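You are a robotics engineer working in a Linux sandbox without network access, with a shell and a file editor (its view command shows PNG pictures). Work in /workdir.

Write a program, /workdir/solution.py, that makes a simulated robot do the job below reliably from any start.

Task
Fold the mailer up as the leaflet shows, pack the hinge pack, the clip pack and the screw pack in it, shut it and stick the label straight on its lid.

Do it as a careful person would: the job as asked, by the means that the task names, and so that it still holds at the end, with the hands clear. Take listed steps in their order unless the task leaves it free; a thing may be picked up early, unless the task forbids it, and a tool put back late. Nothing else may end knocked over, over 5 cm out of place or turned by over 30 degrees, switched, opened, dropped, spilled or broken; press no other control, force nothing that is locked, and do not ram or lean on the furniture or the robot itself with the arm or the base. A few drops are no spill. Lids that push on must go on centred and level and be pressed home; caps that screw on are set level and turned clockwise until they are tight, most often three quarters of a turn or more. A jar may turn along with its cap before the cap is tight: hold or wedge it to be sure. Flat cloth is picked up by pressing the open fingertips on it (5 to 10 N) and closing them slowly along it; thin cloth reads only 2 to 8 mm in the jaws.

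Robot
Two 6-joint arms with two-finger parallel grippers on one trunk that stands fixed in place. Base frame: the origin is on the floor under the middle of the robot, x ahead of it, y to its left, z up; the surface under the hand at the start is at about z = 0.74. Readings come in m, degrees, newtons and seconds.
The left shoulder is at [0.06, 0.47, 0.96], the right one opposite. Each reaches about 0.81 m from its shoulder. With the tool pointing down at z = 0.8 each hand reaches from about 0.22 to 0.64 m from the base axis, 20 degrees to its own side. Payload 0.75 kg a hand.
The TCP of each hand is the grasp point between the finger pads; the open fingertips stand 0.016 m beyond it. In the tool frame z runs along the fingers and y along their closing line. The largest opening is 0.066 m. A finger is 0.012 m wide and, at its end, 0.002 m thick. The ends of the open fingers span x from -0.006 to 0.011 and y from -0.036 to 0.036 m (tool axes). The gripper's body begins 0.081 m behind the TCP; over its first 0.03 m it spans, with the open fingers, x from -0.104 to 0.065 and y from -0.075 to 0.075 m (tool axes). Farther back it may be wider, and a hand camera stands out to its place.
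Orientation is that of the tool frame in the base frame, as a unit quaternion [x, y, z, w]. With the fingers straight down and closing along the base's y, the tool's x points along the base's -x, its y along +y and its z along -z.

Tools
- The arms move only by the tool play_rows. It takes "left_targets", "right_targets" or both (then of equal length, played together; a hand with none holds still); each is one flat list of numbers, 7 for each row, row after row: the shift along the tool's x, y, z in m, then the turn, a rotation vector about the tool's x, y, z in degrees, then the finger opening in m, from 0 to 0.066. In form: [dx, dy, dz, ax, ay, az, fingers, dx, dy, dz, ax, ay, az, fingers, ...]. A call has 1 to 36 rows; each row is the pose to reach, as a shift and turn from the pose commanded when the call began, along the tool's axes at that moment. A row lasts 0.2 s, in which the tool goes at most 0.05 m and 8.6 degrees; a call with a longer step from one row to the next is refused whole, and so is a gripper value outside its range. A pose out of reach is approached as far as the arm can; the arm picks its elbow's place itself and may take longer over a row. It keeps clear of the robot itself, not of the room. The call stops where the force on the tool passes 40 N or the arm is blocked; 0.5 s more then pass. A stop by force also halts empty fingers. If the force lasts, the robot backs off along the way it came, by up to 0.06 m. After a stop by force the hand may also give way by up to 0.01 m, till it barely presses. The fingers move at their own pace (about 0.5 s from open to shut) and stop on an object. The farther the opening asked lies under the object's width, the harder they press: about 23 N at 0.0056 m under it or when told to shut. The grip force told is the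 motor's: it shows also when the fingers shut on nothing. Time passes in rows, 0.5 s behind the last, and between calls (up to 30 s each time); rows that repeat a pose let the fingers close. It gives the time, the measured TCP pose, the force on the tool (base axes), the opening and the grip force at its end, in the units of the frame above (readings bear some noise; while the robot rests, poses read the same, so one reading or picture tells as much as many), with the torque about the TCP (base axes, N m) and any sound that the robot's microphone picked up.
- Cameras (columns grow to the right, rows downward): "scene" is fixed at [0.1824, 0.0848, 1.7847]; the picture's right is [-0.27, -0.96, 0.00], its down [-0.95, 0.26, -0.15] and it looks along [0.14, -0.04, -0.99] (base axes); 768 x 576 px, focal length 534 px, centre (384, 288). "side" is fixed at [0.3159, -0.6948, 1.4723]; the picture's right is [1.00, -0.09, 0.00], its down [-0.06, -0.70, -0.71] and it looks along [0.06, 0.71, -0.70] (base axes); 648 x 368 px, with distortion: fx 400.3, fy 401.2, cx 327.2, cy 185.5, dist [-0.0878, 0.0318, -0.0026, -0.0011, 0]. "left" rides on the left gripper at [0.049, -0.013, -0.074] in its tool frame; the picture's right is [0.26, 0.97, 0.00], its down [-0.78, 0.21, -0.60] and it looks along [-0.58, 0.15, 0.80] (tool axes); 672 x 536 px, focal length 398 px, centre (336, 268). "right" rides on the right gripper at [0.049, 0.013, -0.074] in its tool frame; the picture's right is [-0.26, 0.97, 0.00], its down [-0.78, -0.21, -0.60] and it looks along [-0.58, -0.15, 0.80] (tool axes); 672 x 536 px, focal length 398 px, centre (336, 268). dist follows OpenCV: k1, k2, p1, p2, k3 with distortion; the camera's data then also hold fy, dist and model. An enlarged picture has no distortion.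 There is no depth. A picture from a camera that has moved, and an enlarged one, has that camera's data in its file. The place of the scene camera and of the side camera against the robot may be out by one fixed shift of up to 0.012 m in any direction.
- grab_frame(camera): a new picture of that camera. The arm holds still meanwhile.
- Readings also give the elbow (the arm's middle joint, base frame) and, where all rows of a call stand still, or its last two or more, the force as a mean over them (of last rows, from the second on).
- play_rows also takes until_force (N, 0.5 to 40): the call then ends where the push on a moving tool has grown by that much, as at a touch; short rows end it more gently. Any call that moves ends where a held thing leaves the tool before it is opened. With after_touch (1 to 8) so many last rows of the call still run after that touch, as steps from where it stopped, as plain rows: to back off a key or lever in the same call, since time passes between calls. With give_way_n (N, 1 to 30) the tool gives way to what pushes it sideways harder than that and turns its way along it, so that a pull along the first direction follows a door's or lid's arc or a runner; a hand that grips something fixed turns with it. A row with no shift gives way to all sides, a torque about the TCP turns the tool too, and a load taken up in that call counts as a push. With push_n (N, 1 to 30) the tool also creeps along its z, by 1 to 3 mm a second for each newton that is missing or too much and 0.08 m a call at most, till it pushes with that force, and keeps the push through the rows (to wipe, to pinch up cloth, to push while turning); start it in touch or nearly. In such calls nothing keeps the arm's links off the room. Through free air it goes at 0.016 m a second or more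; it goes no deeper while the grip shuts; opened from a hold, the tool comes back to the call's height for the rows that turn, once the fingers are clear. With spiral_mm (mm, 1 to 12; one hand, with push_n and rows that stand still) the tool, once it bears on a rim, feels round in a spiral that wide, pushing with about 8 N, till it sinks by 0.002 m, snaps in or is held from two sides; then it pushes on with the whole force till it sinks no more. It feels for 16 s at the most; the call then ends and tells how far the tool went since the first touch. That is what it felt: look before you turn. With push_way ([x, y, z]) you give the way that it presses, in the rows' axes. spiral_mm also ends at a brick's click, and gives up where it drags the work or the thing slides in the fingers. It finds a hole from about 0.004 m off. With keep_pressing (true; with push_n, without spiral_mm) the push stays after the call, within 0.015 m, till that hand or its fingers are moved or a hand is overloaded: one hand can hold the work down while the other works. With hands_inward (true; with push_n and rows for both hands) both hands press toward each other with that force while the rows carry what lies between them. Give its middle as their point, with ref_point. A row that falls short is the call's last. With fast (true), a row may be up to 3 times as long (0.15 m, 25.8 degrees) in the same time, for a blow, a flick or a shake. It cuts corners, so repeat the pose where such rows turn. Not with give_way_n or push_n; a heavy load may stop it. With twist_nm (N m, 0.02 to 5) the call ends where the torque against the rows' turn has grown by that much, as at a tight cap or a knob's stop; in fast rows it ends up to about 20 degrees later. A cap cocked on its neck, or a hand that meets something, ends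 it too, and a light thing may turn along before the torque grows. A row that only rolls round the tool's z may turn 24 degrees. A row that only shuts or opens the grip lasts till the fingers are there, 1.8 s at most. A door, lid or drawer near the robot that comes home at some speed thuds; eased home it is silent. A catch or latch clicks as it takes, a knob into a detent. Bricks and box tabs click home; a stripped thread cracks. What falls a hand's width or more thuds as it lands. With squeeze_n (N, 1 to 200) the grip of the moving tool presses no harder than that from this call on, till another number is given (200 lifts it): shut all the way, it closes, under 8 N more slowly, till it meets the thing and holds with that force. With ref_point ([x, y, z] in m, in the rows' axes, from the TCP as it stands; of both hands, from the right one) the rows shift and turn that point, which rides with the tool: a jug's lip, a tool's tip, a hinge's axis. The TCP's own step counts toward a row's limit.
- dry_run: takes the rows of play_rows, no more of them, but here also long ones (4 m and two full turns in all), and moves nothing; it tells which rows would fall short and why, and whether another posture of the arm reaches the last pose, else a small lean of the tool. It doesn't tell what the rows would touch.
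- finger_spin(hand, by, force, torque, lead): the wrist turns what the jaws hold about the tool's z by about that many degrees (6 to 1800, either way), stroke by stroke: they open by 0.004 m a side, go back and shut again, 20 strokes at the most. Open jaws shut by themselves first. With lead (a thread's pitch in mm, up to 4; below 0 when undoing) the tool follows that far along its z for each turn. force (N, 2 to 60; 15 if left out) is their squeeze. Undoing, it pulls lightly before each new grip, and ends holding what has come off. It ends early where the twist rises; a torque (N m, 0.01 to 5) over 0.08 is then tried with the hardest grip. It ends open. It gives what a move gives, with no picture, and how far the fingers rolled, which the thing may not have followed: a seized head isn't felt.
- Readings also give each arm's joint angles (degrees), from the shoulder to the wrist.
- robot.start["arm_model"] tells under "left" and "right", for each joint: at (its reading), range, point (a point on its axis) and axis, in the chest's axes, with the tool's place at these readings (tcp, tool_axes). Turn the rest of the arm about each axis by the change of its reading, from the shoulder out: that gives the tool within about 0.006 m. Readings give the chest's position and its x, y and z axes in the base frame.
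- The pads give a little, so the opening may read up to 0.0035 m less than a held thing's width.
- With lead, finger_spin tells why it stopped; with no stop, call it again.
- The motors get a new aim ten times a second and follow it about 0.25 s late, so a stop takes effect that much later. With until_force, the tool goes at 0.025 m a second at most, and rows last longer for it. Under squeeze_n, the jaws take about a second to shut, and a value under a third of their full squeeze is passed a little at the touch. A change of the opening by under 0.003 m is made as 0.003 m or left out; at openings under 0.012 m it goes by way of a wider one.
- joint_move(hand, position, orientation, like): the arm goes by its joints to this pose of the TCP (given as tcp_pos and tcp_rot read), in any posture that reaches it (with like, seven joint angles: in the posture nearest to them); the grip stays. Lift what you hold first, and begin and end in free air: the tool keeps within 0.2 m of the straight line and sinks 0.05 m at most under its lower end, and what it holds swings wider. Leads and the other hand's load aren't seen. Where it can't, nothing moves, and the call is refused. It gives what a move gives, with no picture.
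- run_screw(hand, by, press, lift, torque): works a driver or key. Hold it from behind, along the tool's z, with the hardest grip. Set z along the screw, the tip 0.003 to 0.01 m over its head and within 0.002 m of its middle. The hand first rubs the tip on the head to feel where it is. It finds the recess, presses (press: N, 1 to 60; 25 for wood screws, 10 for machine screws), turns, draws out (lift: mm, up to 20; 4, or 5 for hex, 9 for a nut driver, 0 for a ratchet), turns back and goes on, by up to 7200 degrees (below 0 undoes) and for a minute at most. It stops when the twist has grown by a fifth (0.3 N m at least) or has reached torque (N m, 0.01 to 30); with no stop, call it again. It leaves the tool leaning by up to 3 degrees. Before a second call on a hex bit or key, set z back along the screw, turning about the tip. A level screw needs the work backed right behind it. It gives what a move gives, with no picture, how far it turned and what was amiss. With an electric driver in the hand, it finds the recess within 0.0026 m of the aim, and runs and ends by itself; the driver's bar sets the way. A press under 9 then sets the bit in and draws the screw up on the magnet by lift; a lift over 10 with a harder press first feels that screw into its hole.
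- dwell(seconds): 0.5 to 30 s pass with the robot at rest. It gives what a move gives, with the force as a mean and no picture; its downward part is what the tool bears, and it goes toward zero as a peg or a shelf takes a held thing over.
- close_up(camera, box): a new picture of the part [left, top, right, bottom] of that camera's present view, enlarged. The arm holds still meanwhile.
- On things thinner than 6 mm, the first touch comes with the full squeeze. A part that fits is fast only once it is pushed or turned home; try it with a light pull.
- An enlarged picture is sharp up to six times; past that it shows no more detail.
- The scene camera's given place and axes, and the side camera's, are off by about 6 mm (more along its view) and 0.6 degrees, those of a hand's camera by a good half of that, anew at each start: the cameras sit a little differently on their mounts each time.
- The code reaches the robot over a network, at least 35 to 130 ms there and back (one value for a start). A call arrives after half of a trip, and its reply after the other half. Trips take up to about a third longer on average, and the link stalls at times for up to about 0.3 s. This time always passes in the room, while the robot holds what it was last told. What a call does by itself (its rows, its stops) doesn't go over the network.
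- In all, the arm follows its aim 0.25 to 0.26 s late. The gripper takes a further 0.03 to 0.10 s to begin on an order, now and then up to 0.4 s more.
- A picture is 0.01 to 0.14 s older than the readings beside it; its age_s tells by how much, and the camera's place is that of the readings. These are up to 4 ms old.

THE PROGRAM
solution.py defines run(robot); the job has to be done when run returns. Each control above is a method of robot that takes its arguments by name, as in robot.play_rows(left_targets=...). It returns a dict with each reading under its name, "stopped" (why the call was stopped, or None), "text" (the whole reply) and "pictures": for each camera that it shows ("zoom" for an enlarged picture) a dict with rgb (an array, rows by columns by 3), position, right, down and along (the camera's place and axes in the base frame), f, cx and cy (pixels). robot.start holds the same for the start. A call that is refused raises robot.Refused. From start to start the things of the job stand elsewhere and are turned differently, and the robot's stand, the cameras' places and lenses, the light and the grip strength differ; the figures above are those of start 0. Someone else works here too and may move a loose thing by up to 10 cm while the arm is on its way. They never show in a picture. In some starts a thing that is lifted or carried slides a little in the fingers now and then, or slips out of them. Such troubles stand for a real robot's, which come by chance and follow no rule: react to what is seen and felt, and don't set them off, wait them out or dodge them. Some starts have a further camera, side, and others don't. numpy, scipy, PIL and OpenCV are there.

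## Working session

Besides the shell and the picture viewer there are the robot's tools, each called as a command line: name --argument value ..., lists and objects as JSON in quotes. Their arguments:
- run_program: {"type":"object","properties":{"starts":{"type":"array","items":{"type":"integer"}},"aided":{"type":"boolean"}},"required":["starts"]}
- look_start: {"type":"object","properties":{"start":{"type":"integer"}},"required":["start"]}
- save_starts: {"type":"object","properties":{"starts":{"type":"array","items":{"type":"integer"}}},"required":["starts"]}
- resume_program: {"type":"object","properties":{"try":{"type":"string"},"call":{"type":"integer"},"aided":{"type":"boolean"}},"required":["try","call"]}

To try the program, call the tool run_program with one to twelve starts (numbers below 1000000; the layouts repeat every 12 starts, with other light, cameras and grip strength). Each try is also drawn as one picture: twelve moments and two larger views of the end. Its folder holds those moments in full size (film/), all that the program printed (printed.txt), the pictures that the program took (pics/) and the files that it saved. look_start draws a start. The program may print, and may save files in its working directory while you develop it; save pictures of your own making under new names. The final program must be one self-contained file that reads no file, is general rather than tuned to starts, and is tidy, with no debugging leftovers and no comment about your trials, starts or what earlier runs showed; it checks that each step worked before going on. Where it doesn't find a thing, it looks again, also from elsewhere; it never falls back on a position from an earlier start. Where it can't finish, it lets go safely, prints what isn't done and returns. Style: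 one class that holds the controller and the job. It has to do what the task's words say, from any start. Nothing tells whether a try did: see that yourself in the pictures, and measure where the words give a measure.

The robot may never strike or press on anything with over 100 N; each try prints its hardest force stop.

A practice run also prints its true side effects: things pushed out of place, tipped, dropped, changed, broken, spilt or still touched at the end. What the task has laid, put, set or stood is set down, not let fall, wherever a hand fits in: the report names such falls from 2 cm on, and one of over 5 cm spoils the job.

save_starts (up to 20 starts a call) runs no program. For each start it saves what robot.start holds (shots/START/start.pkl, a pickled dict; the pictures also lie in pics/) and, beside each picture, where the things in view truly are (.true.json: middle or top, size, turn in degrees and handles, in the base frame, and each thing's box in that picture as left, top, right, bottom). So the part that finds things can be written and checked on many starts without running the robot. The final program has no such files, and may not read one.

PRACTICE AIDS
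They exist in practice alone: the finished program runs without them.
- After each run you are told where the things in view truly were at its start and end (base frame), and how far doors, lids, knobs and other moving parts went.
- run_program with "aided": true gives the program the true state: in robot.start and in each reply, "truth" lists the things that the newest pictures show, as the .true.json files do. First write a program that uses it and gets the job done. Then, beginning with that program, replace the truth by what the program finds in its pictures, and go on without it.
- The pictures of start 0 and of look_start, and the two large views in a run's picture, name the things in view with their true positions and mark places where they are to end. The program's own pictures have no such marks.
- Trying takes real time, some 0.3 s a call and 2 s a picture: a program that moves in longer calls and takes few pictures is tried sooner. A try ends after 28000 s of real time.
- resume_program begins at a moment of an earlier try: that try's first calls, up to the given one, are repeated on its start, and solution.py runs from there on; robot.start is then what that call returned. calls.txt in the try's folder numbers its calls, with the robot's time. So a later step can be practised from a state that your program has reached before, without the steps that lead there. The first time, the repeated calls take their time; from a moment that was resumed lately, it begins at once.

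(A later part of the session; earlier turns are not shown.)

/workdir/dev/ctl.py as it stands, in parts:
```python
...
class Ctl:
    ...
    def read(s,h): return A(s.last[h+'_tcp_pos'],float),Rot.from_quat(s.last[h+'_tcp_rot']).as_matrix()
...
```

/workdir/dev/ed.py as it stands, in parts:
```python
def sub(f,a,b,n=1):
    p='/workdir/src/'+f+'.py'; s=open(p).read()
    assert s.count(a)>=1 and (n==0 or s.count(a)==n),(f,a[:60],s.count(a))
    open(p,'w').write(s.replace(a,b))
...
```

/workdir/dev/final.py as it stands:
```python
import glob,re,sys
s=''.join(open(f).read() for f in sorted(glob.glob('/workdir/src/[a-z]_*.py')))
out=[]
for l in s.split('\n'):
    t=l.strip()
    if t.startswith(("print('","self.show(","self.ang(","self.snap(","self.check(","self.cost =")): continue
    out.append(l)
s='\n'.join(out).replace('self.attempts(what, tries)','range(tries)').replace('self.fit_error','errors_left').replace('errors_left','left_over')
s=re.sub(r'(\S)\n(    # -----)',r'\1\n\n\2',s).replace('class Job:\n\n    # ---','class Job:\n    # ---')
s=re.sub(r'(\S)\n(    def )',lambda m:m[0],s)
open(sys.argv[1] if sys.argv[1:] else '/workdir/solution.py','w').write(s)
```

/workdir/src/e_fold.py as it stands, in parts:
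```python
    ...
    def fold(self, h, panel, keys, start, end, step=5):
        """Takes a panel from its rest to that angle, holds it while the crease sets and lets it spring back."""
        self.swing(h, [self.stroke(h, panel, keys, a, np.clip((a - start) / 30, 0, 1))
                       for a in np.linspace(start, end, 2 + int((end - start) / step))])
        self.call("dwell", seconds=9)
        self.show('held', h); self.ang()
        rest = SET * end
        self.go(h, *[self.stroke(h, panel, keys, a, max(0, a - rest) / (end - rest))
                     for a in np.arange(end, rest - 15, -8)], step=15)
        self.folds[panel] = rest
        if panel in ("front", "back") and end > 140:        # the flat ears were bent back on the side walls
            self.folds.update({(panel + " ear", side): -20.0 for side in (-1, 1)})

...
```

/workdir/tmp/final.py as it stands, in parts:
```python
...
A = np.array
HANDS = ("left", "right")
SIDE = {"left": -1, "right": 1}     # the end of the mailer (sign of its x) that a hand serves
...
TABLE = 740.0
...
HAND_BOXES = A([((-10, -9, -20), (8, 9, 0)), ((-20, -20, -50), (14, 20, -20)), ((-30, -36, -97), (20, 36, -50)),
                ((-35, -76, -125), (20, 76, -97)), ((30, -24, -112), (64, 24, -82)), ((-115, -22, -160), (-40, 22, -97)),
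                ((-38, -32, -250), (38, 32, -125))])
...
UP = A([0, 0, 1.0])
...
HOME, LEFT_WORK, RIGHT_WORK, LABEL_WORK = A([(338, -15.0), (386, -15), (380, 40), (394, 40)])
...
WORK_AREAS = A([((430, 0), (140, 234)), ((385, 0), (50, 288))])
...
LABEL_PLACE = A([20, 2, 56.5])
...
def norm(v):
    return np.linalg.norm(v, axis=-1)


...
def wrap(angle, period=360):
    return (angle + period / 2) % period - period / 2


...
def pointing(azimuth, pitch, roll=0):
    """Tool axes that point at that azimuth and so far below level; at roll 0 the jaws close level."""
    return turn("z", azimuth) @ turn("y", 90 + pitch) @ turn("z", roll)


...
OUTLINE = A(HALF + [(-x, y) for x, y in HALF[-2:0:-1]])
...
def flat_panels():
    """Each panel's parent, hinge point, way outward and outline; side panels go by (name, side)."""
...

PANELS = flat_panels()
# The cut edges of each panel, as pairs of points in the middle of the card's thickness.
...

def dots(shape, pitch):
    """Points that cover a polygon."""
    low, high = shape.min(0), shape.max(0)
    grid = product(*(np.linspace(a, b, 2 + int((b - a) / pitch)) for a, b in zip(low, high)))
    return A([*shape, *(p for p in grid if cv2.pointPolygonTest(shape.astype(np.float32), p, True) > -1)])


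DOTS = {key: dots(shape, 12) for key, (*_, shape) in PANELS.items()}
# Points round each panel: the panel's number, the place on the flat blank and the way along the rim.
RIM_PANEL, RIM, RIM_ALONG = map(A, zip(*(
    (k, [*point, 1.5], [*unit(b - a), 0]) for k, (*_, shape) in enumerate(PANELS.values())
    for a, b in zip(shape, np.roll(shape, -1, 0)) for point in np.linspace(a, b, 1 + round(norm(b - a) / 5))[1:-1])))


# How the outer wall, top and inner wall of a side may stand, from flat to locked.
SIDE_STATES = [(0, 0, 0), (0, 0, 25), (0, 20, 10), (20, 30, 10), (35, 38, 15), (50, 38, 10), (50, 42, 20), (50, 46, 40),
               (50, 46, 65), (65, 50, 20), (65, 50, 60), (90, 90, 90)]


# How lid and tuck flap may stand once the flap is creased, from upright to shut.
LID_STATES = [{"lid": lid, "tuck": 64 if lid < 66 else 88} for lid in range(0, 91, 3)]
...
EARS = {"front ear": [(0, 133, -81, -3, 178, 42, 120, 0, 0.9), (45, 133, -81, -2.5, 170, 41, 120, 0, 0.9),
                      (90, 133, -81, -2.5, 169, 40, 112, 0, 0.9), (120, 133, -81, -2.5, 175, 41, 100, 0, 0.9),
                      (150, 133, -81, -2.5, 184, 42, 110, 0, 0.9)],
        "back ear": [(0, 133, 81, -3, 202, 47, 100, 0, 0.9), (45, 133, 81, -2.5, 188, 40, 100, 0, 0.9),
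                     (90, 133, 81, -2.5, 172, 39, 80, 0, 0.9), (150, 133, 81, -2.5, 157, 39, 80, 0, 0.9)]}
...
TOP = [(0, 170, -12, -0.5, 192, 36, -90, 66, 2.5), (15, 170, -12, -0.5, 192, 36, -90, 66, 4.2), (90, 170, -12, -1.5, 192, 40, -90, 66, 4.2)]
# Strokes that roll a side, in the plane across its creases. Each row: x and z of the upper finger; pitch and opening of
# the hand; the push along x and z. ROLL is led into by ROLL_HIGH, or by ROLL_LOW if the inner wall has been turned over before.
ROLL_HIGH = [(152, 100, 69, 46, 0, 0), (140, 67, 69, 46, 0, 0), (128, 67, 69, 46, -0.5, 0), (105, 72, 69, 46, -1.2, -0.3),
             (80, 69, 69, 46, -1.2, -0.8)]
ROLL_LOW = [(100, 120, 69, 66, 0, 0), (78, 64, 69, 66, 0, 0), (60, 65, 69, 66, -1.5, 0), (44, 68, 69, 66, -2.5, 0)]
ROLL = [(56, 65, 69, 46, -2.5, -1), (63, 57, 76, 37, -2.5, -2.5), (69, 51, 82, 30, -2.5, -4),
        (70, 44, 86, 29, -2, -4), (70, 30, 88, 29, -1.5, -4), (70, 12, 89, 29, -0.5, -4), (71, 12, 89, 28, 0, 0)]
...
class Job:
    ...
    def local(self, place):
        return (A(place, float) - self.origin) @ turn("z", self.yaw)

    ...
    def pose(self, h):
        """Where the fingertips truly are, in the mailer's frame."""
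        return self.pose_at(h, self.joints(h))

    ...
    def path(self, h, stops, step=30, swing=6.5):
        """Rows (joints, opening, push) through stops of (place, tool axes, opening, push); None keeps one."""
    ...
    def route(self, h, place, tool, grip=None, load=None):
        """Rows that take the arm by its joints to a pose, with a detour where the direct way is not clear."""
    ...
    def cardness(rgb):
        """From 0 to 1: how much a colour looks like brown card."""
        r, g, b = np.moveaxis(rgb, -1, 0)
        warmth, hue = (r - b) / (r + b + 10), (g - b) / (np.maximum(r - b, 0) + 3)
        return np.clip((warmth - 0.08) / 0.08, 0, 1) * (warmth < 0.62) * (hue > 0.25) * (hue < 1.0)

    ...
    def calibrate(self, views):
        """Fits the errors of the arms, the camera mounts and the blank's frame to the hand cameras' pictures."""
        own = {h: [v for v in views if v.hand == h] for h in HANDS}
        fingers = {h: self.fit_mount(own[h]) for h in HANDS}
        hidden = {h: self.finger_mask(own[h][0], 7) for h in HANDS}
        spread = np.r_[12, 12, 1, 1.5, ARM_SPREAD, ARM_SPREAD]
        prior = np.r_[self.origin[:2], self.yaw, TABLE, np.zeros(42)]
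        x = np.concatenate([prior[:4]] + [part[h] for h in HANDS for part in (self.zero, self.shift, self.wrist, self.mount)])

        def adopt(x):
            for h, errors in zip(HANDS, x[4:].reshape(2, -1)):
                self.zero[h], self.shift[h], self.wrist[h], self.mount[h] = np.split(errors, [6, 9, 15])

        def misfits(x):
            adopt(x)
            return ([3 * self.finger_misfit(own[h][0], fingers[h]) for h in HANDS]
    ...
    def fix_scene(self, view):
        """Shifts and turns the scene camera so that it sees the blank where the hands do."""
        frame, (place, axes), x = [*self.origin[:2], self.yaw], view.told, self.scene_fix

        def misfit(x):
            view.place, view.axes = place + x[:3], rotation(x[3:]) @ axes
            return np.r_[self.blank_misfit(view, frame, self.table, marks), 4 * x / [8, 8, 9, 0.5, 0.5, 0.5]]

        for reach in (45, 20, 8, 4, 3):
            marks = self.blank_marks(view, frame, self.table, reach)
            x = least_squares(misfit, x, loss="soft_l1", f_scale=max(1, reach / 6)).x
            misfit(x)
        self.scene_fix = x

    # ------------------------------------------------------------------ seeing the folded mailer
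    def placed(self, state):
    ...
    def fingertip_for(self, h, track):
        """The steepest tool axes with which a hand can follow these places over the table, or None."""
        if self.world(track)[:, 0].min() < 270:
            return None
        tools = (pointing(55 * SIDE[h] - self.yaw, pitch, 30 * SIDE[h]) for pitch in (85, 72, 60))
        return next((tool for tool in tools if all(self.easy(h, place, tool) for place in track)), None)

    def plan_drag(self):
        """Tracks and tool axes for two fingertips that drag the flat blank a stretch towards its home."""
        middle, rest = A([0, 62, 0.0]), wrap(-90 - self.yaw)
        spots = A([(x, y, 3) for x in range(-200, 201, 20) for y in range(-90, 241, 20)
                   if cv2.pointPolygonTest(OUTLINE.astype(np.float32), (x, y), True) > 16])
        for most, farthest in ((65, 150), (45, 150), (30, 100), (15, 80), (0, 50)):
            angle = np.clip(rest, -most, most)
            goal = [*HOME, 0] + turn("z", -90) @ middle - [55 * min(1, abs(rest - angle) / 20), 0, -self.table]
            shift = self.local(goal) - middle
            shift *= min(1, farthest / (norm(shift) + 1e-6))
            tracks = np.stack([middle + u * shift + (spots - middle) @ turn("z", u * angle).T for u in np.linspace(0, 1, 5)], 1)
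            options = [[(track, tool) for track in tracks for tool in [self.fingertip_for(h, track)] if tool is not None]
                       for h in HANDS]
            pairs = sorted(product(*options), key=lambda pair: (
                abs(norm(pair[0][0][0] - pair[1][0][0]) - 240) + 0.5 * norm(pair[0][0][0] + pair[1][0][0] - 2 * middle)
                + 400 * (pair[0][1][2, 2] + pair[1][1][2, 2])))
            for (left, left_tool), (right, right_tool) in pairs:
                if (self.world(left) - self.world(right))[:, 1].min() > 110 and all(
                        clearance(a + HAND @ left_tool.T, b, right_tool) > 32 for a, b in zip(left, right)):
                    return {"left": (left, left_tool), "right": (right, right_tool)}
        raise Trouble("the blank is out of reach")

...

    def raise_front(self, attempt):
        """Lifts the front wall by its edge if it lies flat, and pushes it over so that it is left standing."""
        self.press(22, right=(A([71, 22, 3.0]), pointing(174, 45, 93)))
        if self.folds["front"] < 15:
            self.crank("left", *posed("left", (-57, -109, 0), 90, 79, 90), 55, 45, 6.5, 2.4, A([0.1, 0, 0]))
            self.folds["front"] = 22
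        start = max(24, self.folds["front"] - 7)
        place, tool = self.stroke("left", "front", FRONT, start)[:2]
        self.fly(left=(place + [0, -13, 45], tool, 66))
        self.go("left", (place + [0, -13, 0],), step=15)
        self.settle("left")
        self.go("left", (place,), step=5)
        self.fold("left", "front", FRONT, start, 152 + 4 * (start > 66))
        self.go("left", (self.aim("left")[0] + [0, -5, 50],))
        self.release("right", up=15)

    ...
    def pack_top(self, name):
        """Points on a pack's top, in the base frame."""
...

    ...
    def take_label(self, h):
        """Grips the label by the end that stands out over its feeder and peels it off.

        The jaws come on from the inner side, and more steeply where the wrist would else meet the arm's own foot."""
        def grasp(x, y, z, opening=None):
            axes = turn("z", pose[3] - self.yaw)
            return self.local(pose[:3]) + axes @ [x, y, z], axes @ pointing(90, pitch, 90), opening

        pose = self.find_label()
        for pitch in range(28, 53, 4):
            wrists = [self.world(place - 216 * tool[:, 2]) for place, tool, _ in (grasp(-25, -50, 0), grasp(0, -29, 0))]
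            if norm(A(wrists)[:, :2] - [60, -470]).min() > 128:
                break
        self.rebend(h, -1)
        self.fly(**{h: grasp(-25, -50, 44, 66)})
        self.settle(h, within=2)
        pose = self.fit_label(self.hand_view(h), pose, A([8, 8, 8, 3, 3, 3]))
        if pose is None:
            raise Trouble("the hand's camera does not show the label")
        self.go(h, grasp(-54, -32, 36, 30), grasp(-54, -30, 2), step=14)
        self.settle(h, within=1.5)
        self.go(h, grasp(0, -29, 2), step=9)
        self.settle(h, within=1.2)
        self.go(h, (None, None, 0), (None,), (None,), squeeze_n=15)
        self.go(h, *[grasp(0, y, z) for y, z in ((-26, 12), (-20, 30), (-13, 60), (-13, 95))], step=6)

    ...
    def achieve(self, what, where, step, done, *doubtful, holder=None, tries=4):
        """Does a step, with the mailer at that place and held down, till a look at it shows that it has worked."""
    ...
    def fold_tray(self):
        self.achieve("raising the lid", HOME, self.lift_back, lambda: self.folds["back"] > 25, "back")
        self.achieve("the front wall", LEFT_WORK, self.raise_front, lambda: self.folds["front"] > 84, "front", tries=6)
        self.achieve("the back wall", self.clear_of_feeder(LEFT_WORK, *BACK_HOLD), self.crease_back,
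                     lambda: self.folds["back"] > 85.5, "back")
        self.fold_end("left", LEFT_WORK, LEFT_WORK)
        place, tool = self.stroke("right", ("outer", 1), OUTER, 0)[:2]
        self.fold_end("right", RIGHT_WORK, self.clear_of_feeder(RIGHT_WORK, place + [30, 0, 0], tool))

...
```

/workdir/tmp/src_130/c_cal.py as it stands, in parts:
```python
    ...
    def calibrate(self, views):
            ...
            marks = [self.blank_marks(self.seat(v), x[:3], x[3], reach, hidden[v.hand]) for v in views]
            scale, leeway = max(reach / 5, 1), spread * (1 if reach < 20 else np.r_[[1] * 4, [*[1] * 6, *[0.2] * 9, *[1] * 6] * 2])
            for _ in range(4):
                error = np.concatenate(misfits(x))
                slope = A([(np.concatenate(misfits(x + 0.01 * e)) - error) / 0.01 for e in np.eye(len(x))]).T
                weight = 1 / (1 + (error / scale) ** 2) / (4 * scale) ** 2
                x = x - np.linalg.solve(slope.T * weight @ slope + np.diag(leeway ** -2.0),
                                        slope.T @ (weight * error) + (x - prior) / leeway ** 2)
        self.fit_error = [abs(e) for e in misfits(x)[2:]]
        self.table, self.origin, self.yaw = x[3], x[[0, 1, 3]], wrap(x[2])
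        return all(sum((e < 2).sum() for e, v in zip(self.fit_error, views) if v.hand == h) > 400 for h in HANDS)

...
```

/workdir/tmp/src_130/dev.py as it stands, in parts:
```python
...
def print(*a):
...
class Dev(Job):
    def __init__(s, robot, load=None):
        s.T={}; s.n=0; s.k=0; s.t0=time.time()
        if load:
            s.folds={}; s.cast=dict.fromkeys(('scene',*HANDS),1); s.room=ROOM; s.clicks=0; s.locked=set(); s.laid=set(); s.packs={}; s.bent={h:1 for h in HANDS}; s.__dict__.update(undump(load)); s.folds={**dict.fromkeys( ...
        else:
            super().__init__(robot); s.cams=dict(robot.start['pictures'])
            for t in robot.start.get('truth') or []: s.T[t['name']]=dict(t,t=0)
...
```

```bash
cd /workdir; awk 'length>124 {print FILENAME":"FNR": "$0}' src/[a-c]_*.py src/d_place.py src/[e-z]_*.py | cut -c1-190; python3 - <<'E'
import ast,re
s=open('/workdir/tmp/final.py').read()
t=ast.parse(s)
names=set()
for n in ast.walk(t):
    if isinstance(n,(ast.FunctionDef,ast.ClassDef)): names.add(n.name)
    if isinstance(n,ast.Name) and isinstance(n.ctx,ast.Store): names.add(n.id)
    if isinstance(n,ast.Attribute) and isinstance(n.ctx,ast.Store): names.add(n.attr)
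    if isinstance(n,ast.alias): names.add(n.asname or n.name)
print('once:',[n for n in names if len(re.findall(r'\b'+re.escape(n)+r'\b',s))<2])
for f in ast.walk(t):
    if isinstance(f,ast.FunctionDef):
        st={n.id for n in ast.walk(f) if isinstance(n,ast.Name) and isinstance(n.ctx,ast.Store)}|{a.arg for a in f.args.args}
        ld={n.id for n in ast.walk(f) if isinstance(n,ast.Name) and isinstance(n.ctx,ast.Load)}
        u=st-ld-{'_','self'}
        if u: print(f.name,u)
E
```

```text
src/a_head.py:196:             found[key] = (parent if parent in found else (parent, side), np.r_[A(point) * flip, 1.5], A(outward) * flip, shape)
src/a_head.py:203:                 if norm(b - a) > 4 and cv2.pointPolygonTest(OUTLINE.astype(np.float32), tuple((a + b) / 2), True) < 1.5]).reshape(-1, 2, 3)
src/a_head.py:273: OUTER = [(0, 197, -12, 1, 192, 36, -90, 66, 0), (35, 170, -12, 0, 192, 36, -90, 66, 1.1), (90, 170, -12, -0.5, 192, 36, -90, 66, 1.7)]
src/a_head.py:274: TOP = [(0, 170, -12, -0.5, 192, 36, -90, 66, 2.5), (15, 170, -12, -0.5, 192, 36, -90, 66, 4.2), (90, 170, -12, -1.5, 192, 40, -90, 66, 4.2)]
src/a_head.py:276: # the hand; the push along x and z. ROLL is led into by ROLL_HIGH, or by ROLL_LOW if the inner wall has been turned over before.
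src/a_head.py:287: STRADDLE = [(60, 198, 95, 66, -0.3, -0.6), (38, 200, 99, 66, 0, 0), (32, 184, 103, 66, 0, 0), (46, 176, 102, 66, -0.2, -0.3)]
src/b_ctl.py:164:             ways = [(0, 0, 70), (0, -50, 90), (90 * SIDE[h], -30, 60), -90 * tool[:, 2], (0, -40, 170), (120 * SIDE[h], -60, 150)]
src/b_ctl.py:240:                 plans[h], ways[h] = [(self.goal[h], self.grip[h], self.push[h])], np.where(back, np.sign(error), self.way[h])
src/b_ctl.py:249:         poses = {h: (self.local([300, -400 * SIDE[h], self.table + 230]), pointing(55 * SIDE[h] - self.yaw, 75)) for h in hands}
src/c_cal.py:62:         card = cv2.copyMakeBorder(self.cardness(colours).astype(np.float32) - 0.5, *[72] * 4, cv2.BORDER_CONSTANT, value=-0.5)
src/c_cal.py:182:         x = np.concatenate([prior[:4]] + [part[h] for h in HANDS for part in (self.zero, self.shift, self.wrist, self.mount)])
src/c_cal.py:196:             scale, leeway = max(reach / 5, 1), spread * (1 if reach < 20 else np.r_[[1] * 4, [*[1] * 6, *[0.2] * 9, *[1] * 6] * 2])
src/c_see.py:32:             parts = [place + A(list(product(*zip(low - more, high + more)))) @ tool.T for (low, high), more in zip(HAND_BOXES, wider)]
src/c_see.py:39:         """Per pixel: what speaks for a face of the card and for the dashes of a cut edge; what is hidden; how brown it is."""
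src/c_see.py:43:         rough = (self.cardness(view.soft) > 0.5) & ((abs(ground[..., :2] - [400, 0]) < [250, 480]).all(-1) | bool(view.hand))
src/c_see.py:60:             return (axes @ (RIM + offset * UP)[..., None])[..., 0] + shift, (axes @ RIM_ALONG[..., None])[..., 0], axes[..., 2]
src/d_place.py:40:             tracks = np.stack([middle + u * shift + (spots - middle) @ turn("z", u * angle).T for u in np.linspace(0, 1, 5)], 1)
src/d_place.py:115:             self.packs.update({name: (self.world(foot), self.packs[name][1] + angle, self.packs[name][2]) for name, foot in carried.items()})
src/e_fold.py:179:         """The first place for the mailer, from there leftward, at which the right hand in that pose keeps clear of the feeder."""
src/f_pack.py:60:         return (abs((self.pack_top(name) + shift)[:, None, :2] - WORK_AREAS[:, 0]) < WORK_AREAS[:, 1] + margin).all(-1).any()
src/f_pack.py:125:             return min(12, clearance(points, place, tool, size[1] + 20), *(min(q[2] - 20, q[4] - 10, 175 - abs(q[5])) for q in joints))
src/f_pack.py:156:         joints = [self.goal[h]] + [row[0] for row in self.route(h, A([270 * SIDE[h], -45, 55]), pointing(90, 88, 180), 0, name)]
src/h_label.py:13:             parts = (x > 33) & (x < 55) & (abs(y - 25) < 38), (x < -33) & (x > -55) & (abs(y - 25) < 38), (abs(x) < 50) & (abs(y - 68) < 22)
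src/h_label.py:14:             light, *dark = (cv2.matchTemplate(white, np.float32(part / part.sum()), cv2.TM_CCORR) for part in (label, *parts))
src/h_label.py:25:         """Fits the label's pose (base place, yaw, dip, roll) to its outline from `start` along it on; None if it isn't there."""
src/h_label.py:27:         white = np.log(cv2.morphologyEx(view.soft[..., 2], cv2.MORPH_CLOSE, np.ones((2 * int(1.5 * scale) + 3,) * 2, np.uint8)) + 15)
src/h_label.py:124:                 self.go(h, (above - 12 * UP,), (None, None, None, -11 * UP), *[(None,)] * 5, (None, None, None, 0 * UP), (above,), step=6)
once: ['run']
raise_front {'attempt'}
```

```bash
cd /workdir; cp -r src tmp/src_131pre; cat > dev/wrap.py <<'E'
import glob,io,tokenize,re
LIM=120
def split(lines,i,toks):
    line=lines[i]; stack=[]; best=None
    for t in toks:
        r,c=t.start
        if r-1>i: break
        if r-1==i and stack:
            col=stack[-1]+1; cut=None
            if t.string==',' : cut,pen=t.end[1],0
            elif t.string in('for',) : cut,pen=c,-0.6
            elif t.string in('if','else','and','or','|','&','+'): cut,pen=c,0.4
            if cut and 30<len(line[:cut].rstrip())<=LIM and col+len(line[cut:].strip())<=LIM and line[cut:].strip():
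                sc=len(stack)+pen+abs(cut-85)/200
                if best is None or sc<best[0]: best=(sc,cut,col)
        if t.type==tokenize.OP and t.string in '([{': stack.append(c)
        elif t.type==tokenize.OP and t.string in ')]}': stack.pop()
    return best
for f in sorted(glob.glob('src/[a-z]_*.py')):
    s=open(f).read(); i=0
    while True:
        lines=s.split('\n')
        if i>=len(lines): break
        l=lines[i]
        if len(l)>LIM and not l.strip().startswith(("print('",'self.show')):
            toks=[]
            try:
                for t in tokenize.generate_tokens(io.StringIO(s if f.endswith(('a_head.py','b_ctl.py')) else s.replace('\ndef run','\n    def run')).readline): toks.append(t)
            except Exception as e: pass
            b=None if l.strip().startswith(('#','"""')) else split(lines,i,toks)
            if b:
                _,cut,col=b; lines[i:i+1]=[l[:cut].rstrip(),' '*col+l[cut:].strip()]; s='\n'.join(lines); print(lines[i]);print(lines[i+1])
            else: print('MANUAL',f,l)
        i+=1
    open(f,'w').write(s)
E
python3 dev/wrap.py | cut -c1-175
```

```text
                ((-35, -76, -125), (20, 76, -97)), ((30, -24, -112), (64, 24, -82)),
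                ((-115, -22, -160), (-40, 22, -97)),
HAND = np.vstack([np.stack(np.meshgrid(*(np.linspace(a, b, 2 + (b - a) // 20) for a, b in zip(*box))),
                           -1).reshape(-1, 3)
MANUAL src/a_head.py # Where no pack may lie, as middle and half size: where the mailer is folded, and where the left hand goes low beside it.
                         + [((x, end * 42.5, 0), (0, end, 0)) for end in (-1, 1)
                            for x in range(-27, 28, 3)]).swapaxes(0, 1)
            found[key] = (parent if parent in found else (parent, side),
                          np.r_[A(point) * flip, 1.5], A(outward) * flip, shape)
                if norm(b - a) > 4
                and cv2.pointPolygonTest(OUTLINE.astype(np.float32), tuple((a + b) / 2), True) < 1.5]).reshape(-1, 2, 3)
OUTER = [(0, 197, -12, 1, 192, 36, -90, 66, 0), (35, 170, -12, 0, 192, 36, -90, 66, 1.1),
         (90, 170, -12, -0.5, 192, 36, -90, 66, 1.7)]
TOP = [(0, 170, -12, -0.5, 192, 36, -90, 66, 2.5), (15, 170, -12, -0.5, 192, 36, -90, 66, 4.2),
       (90, 170, -12, -1.5, 192, 40, -90, 66, 4.2)]
MANUAL src/a_head.py # the hand; the push along x and z. ROLL is led into by ROLL_HIGH, or by ROLL_LOW if the inner wall has been turned over before.
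ROLL_HIGH = [(152, 100, 69, 46, 0, 0), (140, 67, 69, 46, 0, 0), (128, 67, 69, 46, -0.5, 0),
             (105, 72, 69, 46, -1.2, -0.3),
TIP_LID = [(-7, 198, 97, 66, 0, 0), (15, 198, 97, 66, -1.3, -0.4), (40, 198, 97, 66, -1, -1.2),
           (60, 198, 95, 66, -0.7, -2),
STRADDLE = [(60, 198, 95, 66, -0.3, -0.6), (38, 200, 99, 66, 0, 0), (32, 184, 103, 66, 0, 0),
            (46, 176, 102, 66, -0.2, -0.3)]
                  orientation=Rotation.from_matrix(tool).as_quat().tolist(),
                  like=np.insert(self.goal[h], 2, 0).tolist())
            n = int(np.ceil(max(1, norm(new[0] - last[0]) / step, norm(spin) / swing,
                                norm(new[3] - last[3]) / 4) - 1e-3))
            ways = [(0, 0, 70), (0, -50, 90), (90 * SIDE[h], -30, 60), -90 * tool[:, 2],
                    (0, -40, 170), (120 * SIDE[h], -60, 150)]
            ways = [(0, 0, 30), (70 * SIDE[h], 0, 10), (90 * SIDE[h], -60, 20),
                    (0, -70, 20), *ways[:2]] if load else ways
            plans[other] = [(self.goal[other], self.grip[other],
                             self.push[other] + 0.8 * (self.push[h] - push) * [1, 1, 0])
                plans[h], ways[h] = [(self.goal[h], self.grip[h], self.push[h])], np.where(back,
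                                                                                           np.sign(error), self.way[h])
        poses = {h: (self.local([300, -400 * SIDE[h], self.table + 230]), pointing(55 * SIDE[h] - self.yaw, 75))
                 for h in hands}
        card = cv2.copyMakeBorder(self.cardness(colours).astype(np.float32) - 0.5,
                                  *[72] * 4, cv2.BORDER_CONSTANT, value=-0.5)
                self.fly(**{h: (self.local([*HOME, TABLE] + turn("z", -90) @ place),
                                turn("z", -90 - self.yaw) @ tool, 66)})
        x = np.concatenate([prior[:4]] + [part[h] for h in HANDS
                                          for part in (self.zero, self.shift, self.wrist, self.mount)])
            scale, leeway = max(reach / 5,
                                1), spread * (1 if reach < 20 else np.r_[[1] * 4, [*[1] * 6, *[0.2] * 9, *[1] * 6] * 2])
        return {key: (frame @ axes, origin + frame @ shift, shape)
                for key, (axes, shift, shape) in panels(state).items()}
            parts = [place + A(list(product(*zip(low - more, high + more)))) @ tool.T
                     for (low, high), more in zip(HAND_BOXES, wider)]
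MANUAL src/c_see.py         """Per pixel: what speaks for a face of the card and for the dashes of a cut edge; what is hidden; how brown it is."""
        rough = (self.cardness(view.soft) > 0.5) & ((abs(ground[..., :2] - [400, 0]) < [250, 480]).all(-1)
                                                    | bool(view.hand))
MANUAL src/c_see.py         """Draws the mailer's outline and cut edges onto those in the view; also gives the share of its outline found."""
MANUAL src/c_see.py             return (axes @ (RIM + offset * UP)[..., None])[..., 0] + shift, (axes @ RIM_ALONG[..., None])[..., 0], axes[..., 2]
            return np.r_[np.arcsinh(error / leeway) / 2,
                         (values - [expected[k] for k in keys]) / [spread[k] for k in keys]]
            drawn = [map_coordinates(image, view.pixel(points + k * across).T[::-1] - 0.5, order=0)
                     for k in (-2.8, 0, 2.8)]
MANUAL src/c_see.py         """Fits the mailer's frame and creases to a view and tells how well; the doubtful creases may be at any angle."""
            tracks = np.stack([middle + u * shift + (spots - middle) @ turn("z", u * angle).T
                               for u in np.linspace(0, 1, 5)], 1)
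            options = [[(track, tool) for track in tracks
                        for tool in [self.fingertip_for(h, track)] if tool is not None]
            self.packs.update({name: (self.world(foot), self.packs[name][1] + angle, self.packs[name][2])
                               for name, foot in carried.items()})
        self.go(h, *[(foot - 8 * (1 - u) * inward, None, None, 3 * u * inward - 1.5 * UP)
                     for u in (0.25, 0.5, 0.75, 1)])
        return all(self.folds[name, SIDE[h]] > 72
                   for name in EARS) and min(self.folds["front"], self.folds["back"]) > 84
MANUAL src/e_fold.py         """The first place for the mailer, from there leftward, at which the right hand in that pose keeps clear of the feeder."""
        return (abs((self.pack_top(name) + shift)[:, None, :2] - WORK_AREAS[:, 0]) < WORK_AREAS[:, 1]
                + margin).all(-1).any()
            return min(12, clearance(points, place, tool, size[1] + 20),
                       *(min(q[2] - 20, q[4] - 10, 175 - abs(q[5])) for q in joints))
        tool = max((pointing(yaw - self.yaw + flip, pitch, 180) for pitch in (72, 81, 62) for flip in (0, 180)),
                   key=ease)
        joints = [self.goal[h]] + [row[0] for row in self.route(h, A([270 * SIDE[h], -45, 55]),
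                                                                pointing(90, 88, 180), 0, name)]
MANUAL src/h_label.py             parts = (x > 33) & (x < 55) & (abs(y - 25) < 38), (x < -33) & (x > -55) & (abs(y - 25) < 38), (abs(x) < 50) & (abs(y - 68) < 22)
            light, *dark = (cv2.matchTemplate(white, np.float32(part / part.sum()), cv2.TM_CCORR)
                            for part in (label, *parts))
MANUAL src/h_label.py         """Fits the label's pose (base place, yaw, dip, roll) to its outline from `start` along it on; None if it isn't there."""
        white = np.log(cv2.morphologyEx(view.soft[..., 2], cv2.MORPH_CLOSE,
                                        np.ones((2 * int(1.5 * scale) + 3,) * 2, np.uint8)) + 15)
            at, normal, fall = view.edges(white, pose[:3] + rim @ axes.T,
                                          np.cross(UP, out) @ axes.T, out @ axes.T, reach)
                self.go(h, (above - 12 * UP,), (None, None, None, -11 * UP), *[(None,)] * 5,
                        (None, None, None, 0 * UP), (above,), step=6)
MANUAL src/h_label.py         return pose is not None and abs(wrap(pose[3] - self.yaw)) < 4 and abs(self.local(pose[:3])[1] - LABEL_PLACE[1]) < 9
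```

```bash
cd /workdir; python3 - <<'E'
import sys; sys.path.insert(0,'dev')
from ed import *
sub('a_head','''                ((-35, -76, -125), (20, 76, -97)), ((30, -24, -112), (64, 24, -82)),
                ((-115, -22, -160), (-40, 22, -97)),
                ((-38, -32, -250), (38, 32, -125))])
HAND = np.vstack([np.stack(np.meshgrid(*(np.linspace(a, b, 2 + (b - a) // 20) for a, b in zip(*box))),
                           -1).reshape(-1, 3)
                  for box in HAND_BOXES])
''','''                ((-35, -76, -125), (20, 76, -97)), ((30, -24, -112), (64, 24, -82)),
                ((-115, -22, -160), (-40, 22, -97)), ((-38, -32, -250), (38, 32, -125))])
HAND = A([point for box in HAND_BOXES
          for point in product(*(np.linspace(a, b, 2 + (b - a) // 20) for a, b in zip(*box)))])
''')
sub('a_head','# Where no pack may lie, as middle and half size: where the mailer is folded, and where the left hand goes low beside it.','# Where no pack may lie, as middle and half size: where the mailer is folded, and where the left hand goes low.')
sub('a_head','''            found[key] = (parent if parent in found else (parent, side),
                          np.r_[A(point) * flip, 1.5], A(outward) * flip, shape)
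''','''            hinge = np.r_[A(point) * flip, 1.5]
            found[key] = (parent if parent in found else (parent, side), hinge, A(outward) * flip, shape)
''')
s=open('src/a_head.py').read()
a=s.index('PANELS = flat_panels()'); b=s.index('def dots(')
s=s[:a]+'''def depth_in(shape, point):
    """How far a point lies inside a polygon; outside it is below zero."""
    return cv2.pointPolygonTest(shape.astype(np.float32), tuple(point), True)


'''+s[b:]
s=s.replace('''    return A([*shape, *(p for p in grid if cv2.pointPolygonTest(shape.astype(np.float32), p, True) > -1)])


''','''    return A([*shape, *(p for p in grid if depth_in(shape, p) > -1)])


PANELS = flat_panels()
# The cut edges of each panel, as pairs of points in the middle of the card's thickness.
CUTS = {key: A([[(*a, 1.5), (*b, 1.5)] for a, b in zip(shape, np.roll(shape, -1, 0))
                if norm(b - a) > 4 and depth_in(OUTLINE, (a + b) / 2) < 1.5]).reshape(-1, 2, 3)
        for key, (*_, shape) in PANELS.items()}
''')
s=s.replace('''[1:-1])))


# How the outer''','''[1:-1])))
# How the outer''').replace('''(90, 90, 90)]


# How lid''','''(90, 90, 90)]
# How lid''')
open('src/a_head.py','w').write(s)
sub('a_head','''# Strokes that roll a side, in the plane across its creases. Each row: x and z of the upper finger; pitch and opening of
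# the hand; the push along x and z. ROLL is led into by ROLL_HIGH, or by ROLL_LOW if the inner wall has been turned over before.
''','''# Strokes that roll a side, in the plane across its creases. Each row: x and z of the upper finger; pitch and
# opening of the hand; the push along x and z. ROLL_HIGH leads into ROLL; so does ROLL_LOW, for an inner wall
# that has been turned over before.
''')
sub('a_head','''             (105, 72, 69, 46, -1.2, -0.3),
             (80, 69''','''             (105, 72, 69, 46, -1.2, -0.3), (80, 69''')
sub('a_head','''           (60, 198, 95, 66, -0.7, -2),
           (78''','''           (60, 198, 95, 66, -0.7, -2), (78''')
sub('b_ctl','''            ways = [(0, 0, 30), (70 * SIDE[h], 0, 10), (90 * SIDE[h], -60, 20),
                    (0, -70, 20), *ways[:2]] if load else ways
''','''            if load:
                ways = [(0, 0, 30), (70 * SIDE[h], 0, 10), (90 * SIDE[h], -60, 20), (0, -70, 20), *ways[:2]]
''')
sub('b_ctl','''                plans[h], ways[h] = [(self.goal[h], self.grip[h], self.push[h])], np.where(back,
                                                                                           np.sign(error), self.way[h])
''','''                plans[h] = [(self.goal[h], self.grip[h], self.push[h])]
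                ways[h] = np.where(back, np.sign(error), self.way[h])
''')
sub('c_cal','''            scale, leeway = max(reach / 5,
                                1), spread * (1 if reach < 20 else np.r_[[1] * 4, [*[1] * 6, *[0.2] * 9, *[1] * 6] * 2])
''','''            scale, leeway = max(reach / 5, 1), spread if reach < 20 else narrow
''')
sub('c_cal','''        prior = np.r_[self.origin[:2], self.yaw, TABLE, np.zeros(42)]
''','''        narrow = spread * np.r_[[1] * 4, [*[1] * 6, *[0.2] * 9, *[1] * 6] * 2]      # while the marks are still rough
        prior = np.r_[self.origin[:2], self.yaw, TABLE, np.zeros(42)]
''')
sub('c_cal','self.fit_error = [abs','errors = [abs'); sub('c_cal','zip(self.fit_error, views)','zip(errors, views)')
sub('c_cal','''        self.scene_fix = x

''','''        self.scene_fix = x
''') if open('src/c_cal.py').read().endswith('x\n\n') else None
sub('c_see','"""Per pixel: what speaks for a face of the card and for the dashes of a cut edge; what is hidden; how brown it is."""','"""Per pixel: what speaks for a face of the card and for a cut edge; what is hidden; how brown it is."""')
sub('c_see','''        rough = (self.cardness(view.soft) > 0.5) & ((abs(ground[..., :2] - [400, 0]) < [250, 480]).all(-1)
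                                                    | bool(view.hand))
''','''        nearby = (abs(ground[..., :2] - [400, 0]) < [250, 480]).all(-1) | bool(view.hand)
        rough = (self.cardness(view.soft) > 0.5) & nearby
''')
sub('c_see','''"""Draws the mailer's outline and cut edges onto those in the view; also gives the share of its outline found."""''','''"""Draws the mailer's outline and cut edges onto those in the view; also gives the share of outline found."""''')
sub('c_see','''            return (axes @ (RIM + offset * UP)[..., None])[..., 0] + shift, (axes @ RIM_ALONG[..., None])[..., 0], axes[..., 2]
''','''            points = (axes @ (RIM + offset * UP)[..., None])[..., 0] + shift
            return points, (axes @ RIM_ALONG[..., None])[..., 0], axes[..., 2]
''')
sub('c_see','''"""Fits the mailer's frame and creases to a view and tells how well; the doubtful creases may be at any angle."""''','''"""Fits the mailer's frame and creases to a view and tells how well; doubtful creases may be at any angle."""''')
sub('d_place','''if cv2.pointPolygonTest(OUTLINE.astype(np.float32), (x, y), True) > 16])''','''if depth_in(OUTLINE, (x, y)) > 16])''')
sub('d_place','''                        for tool in [self.fingertip_for(h, track)] if tool is not None]
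                       for h in HANDS]''','''                        for tool in [self.fingertip_for(h, track)] if tool is not None] for h in HANDS]''')
sub('e_fold','''        return all(self.folds[name, SIDE[h]] > 72
                   for name in EARS) and min(self.folds["front"], self.folds["back"]) > 84
''','''        upright = min(self.folds["front"], self.folds["back"]) > 84
        return upright and all(self.folds[name, SIDE[h]] > 72 for name in EARS)
''')
sub('e_fold','"""The first place for the mailer, from there leftward, at which the right hand in that pose keeps clear of the feeder."""','"""The first place for the mailer, from there leftward, where the right hand in that pose clears the feeder."""')
sub('f_pack','''        return (abs((self.pack_top(name) + shift)[:, None, :2] - WORK_AREAS[:, 0]) < WORK_AREAS[:, 1]
                + margin).all(-1).any()
''','''        top = (self.pack_top(name) + shift)[:, None, :2]
        return (abs(top - WORK_AREAS[:, 0]) < WORK_AREAS[:, 1] + margin).all(-1).any()
''')
sub('f_pack','''        tool = max((pointing(yaw - self.yaw + flip, pitch, 180) for pitch in (72, 81, 62) for flip in (0, 180)),
                   key=ease)
''','''        tools = (pointing(yaw - self.yaw + flip, pitch, 180) for pitch in (72, 81, 62) for flip in (0, 180))
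        tool = max(tools, key=ease)
''')
sub('f_pack','''        joints = [self.goal[h]] + [row[0] for row in self.route(h, A([270 * SIDE[h], -45, 55]),
                                                                pointing(90, 88, 180), 0, name)]
''','''        rows = self.route(h, A([270 * SIDE[h], -45, 55]), pointing(90, 88, 180), 0, name)
        joints = [self.goal[h]] + [row[0] for row in rows]
''')
sub('h_label','''            parts = (x > 33) & (x < 55) & (abs(y - 25) < 38), (x < -33) & (x > -55) & (abs(y - 25) < 38), (abs(x) < 50) & (abs(y - 68) < 22)
''','''            parts = [(abs(x - beside) < 11) & (abs(y - 25) < 38) for beside in (44, -44)]
            parts.append((abs(x) < 50) & (abs(y - 68) < 22))
''')
sub('h_label','''"""Fits the label's pose (base place, yaw, dip, roll) to its outline from `start` along it on; None if it isn't there."""''','''"""Fits the label's pose (base place, yaw, dip, roll) to its outline beyond `start`; None if it isn't there."""''')
sub('h_label','''        return pose is not None and abs(wrap(pose[3] - self.yaw)) < 4 and abs(self.local(pose[:3])[1] - LABEL_PLACE[1]) < 9
''','''        if pose is None:
            return False
        return abs(wrap(pose[3] - self.yaw)) < 4 and abs(self.local(pose[:3])[1] - LABEL_PLACE[1]) < 9
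''')
sub('e_fold','def raise_front(self, attempt):','def raise_front(self):')
sub('i_job','''        self.achieve("the front wall", LEFT_WORK, self.raise_front, lambda: self.folds["front"] > 84, "front", tries=6)
''','''        self.achieve("the front wall", LEFT_WORK, lambda _: self.raise_front(),
                     lambda: self.folds["front"] > 84, "front", tries=6)
''')
E
sed -i 's/^open(sys.argv/s=re.sub(r"\\n\\n\\n(    # -----)",r"\\n\\n\\1",s)\nopen(sys.argv/' dev/final.py
python3 dev/final.py tmp/final2.py; python3 -m py_compile tmp/final2.py; awk 'length>120' tmp/final2.py; sed -n 186,235p tmp/final2.py
python3 - <<'E'
import importlib.util,numpy as np
def L(p):
    sp=importlib.util.spec_from_file_location('m',p); m=importlib.util.module_from_spec(sp); sp.loader.exec_module(m); return m
a,b=L('/workdir/tmp/final.py'),L('/workdir/tmp/final2.py')
def eq(x,y):
    if isinstance(x,dict): return x.keys()==y.keys() and all(eq(x[k],y[k]) for k in x)
    if isinstance(x,(list,tuple)): return len(x)==len(y) and all(eq(i,j) for i,j in zip(x,y))
    return np.array_equal(x,y)
for n in dir(a):
    if n.isupper() and n!='A' and not eq(getattr(a,n),getattr(b,n)): print('differs',n, sorted(map(tuple,getattr(a,n)))==sorted(map(tuple,getattr(b,n))))
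print(b.depth_in(b.OUTLINE,(0,0)))
E
```

```text
    "inner": ("top", (160.3, 0), (1, 0), [(160.3, -51.5), (212.7, -48.5), (212.7, 48.5), (160.3, 51.5)]),
}


def flat_panels():
    """Each panel's parent, hinge point, way outward and outline; side panels go by (name, side)."""
    found = {}
    for name, (parent, point, outward, outline) in SHAPES.items():
        for side in ((-1, 1) if outward[0] else (0,)):
            key, flip = ((name, side), [side, 1]) if side else (name, [1, 1])
            shape = A(outline) * flip if side else np.vstack([outline, A(outline)[::-1] * [-1, 1]])
            hinge = np.r_[A(point) * flip, 1.5]
            found[key] = (parent if parent in found else (parent, side), hinge, A(outward) * flip, shape)
    return found


def depth_in(shape, point):
    """How far a point lies inside a polygon; outside it is below zero."""
    return cv2.pointPolygonTest(shape.astype(np.float32), tuple(point), True)


def dots(shape, pitch):
    """Points that cover a polygon."""
    low, high = shape.min(0), shape.max(0)
    grid = product(*(np.linspace(a, b, 2 + int((b - a) / pitch)) for a, b in zip(low, high)))
    return A([*shape, *(p for p in grid if depth_in(shape, p) > -1)])


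PANELS = flat_panels()
# The cut edges of each panel, as pairs of points in the middle of the card's thickness.
CUTS = {key: A([[(*a, 1.5), (*b, 1.5)] for a, b in zip(shape, np.roll(shape, -1, 0))
                if norm(b - a) > 4 and depth_in(OUTLINE, (a + b) / 2) < 1.5]).reshape(-1, 2, 3)
        for key, (*_, shape) in PANELS.items()}
DOTS = {key: dots(shape, 12) for key, (*_, shape) in PANELS.items()}
# Points round each panel: the panel's number, the place on the flat blank and the way along the rim.
RIM_PANEL, RIM, RIM_ALONG = map(A, zip(*(
    (k, [*point, 1.5], [*unit(b - a), 0]) for k, (*_, shape) in enumerate(PANELS.values())
    for a, b in zip(shape, np.roll(shape, -1, 0)) for point in np.linspace(a, b, 1 + round(norm(b - a) / 5))[1:-1])))
# How the outer wall, top and inner wall of a side may stand, from flat to locked.
SIDE_STATES = [(0, 0, 0), (0, 0, 25), (0, 20, 10), (20, 30, 10), (35, 38, 15), (50, 38, 10), (50, 42, 20), (50, 46, 40),
               (50, 46, 65), (65, 50, 20), (65, 50, 60), (90, 90, 90)]
# How lid and tuck flap may stand once the flap is creased, from upright to shut.
LID_STATES = [{"lid": lid, "tuck": 64 if lid < 66 else 88} for lid in range(0, 91, 3)]


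def side_folds(side, angles):
    return {(name, side): float(angle) for name, angle in zip(("outer", "top", "inner"), angles)}


def panels(folds):
differs HAND True
98.0
```

```bash
cd /workdir; cp -r src tmp/src_131; python3 dev/final.py; cp solution.py tmp/final_131.py; md5sum solution.py
```

```text
87474b29c8128fa33c7b8232a4ad50b8  solution.py
```

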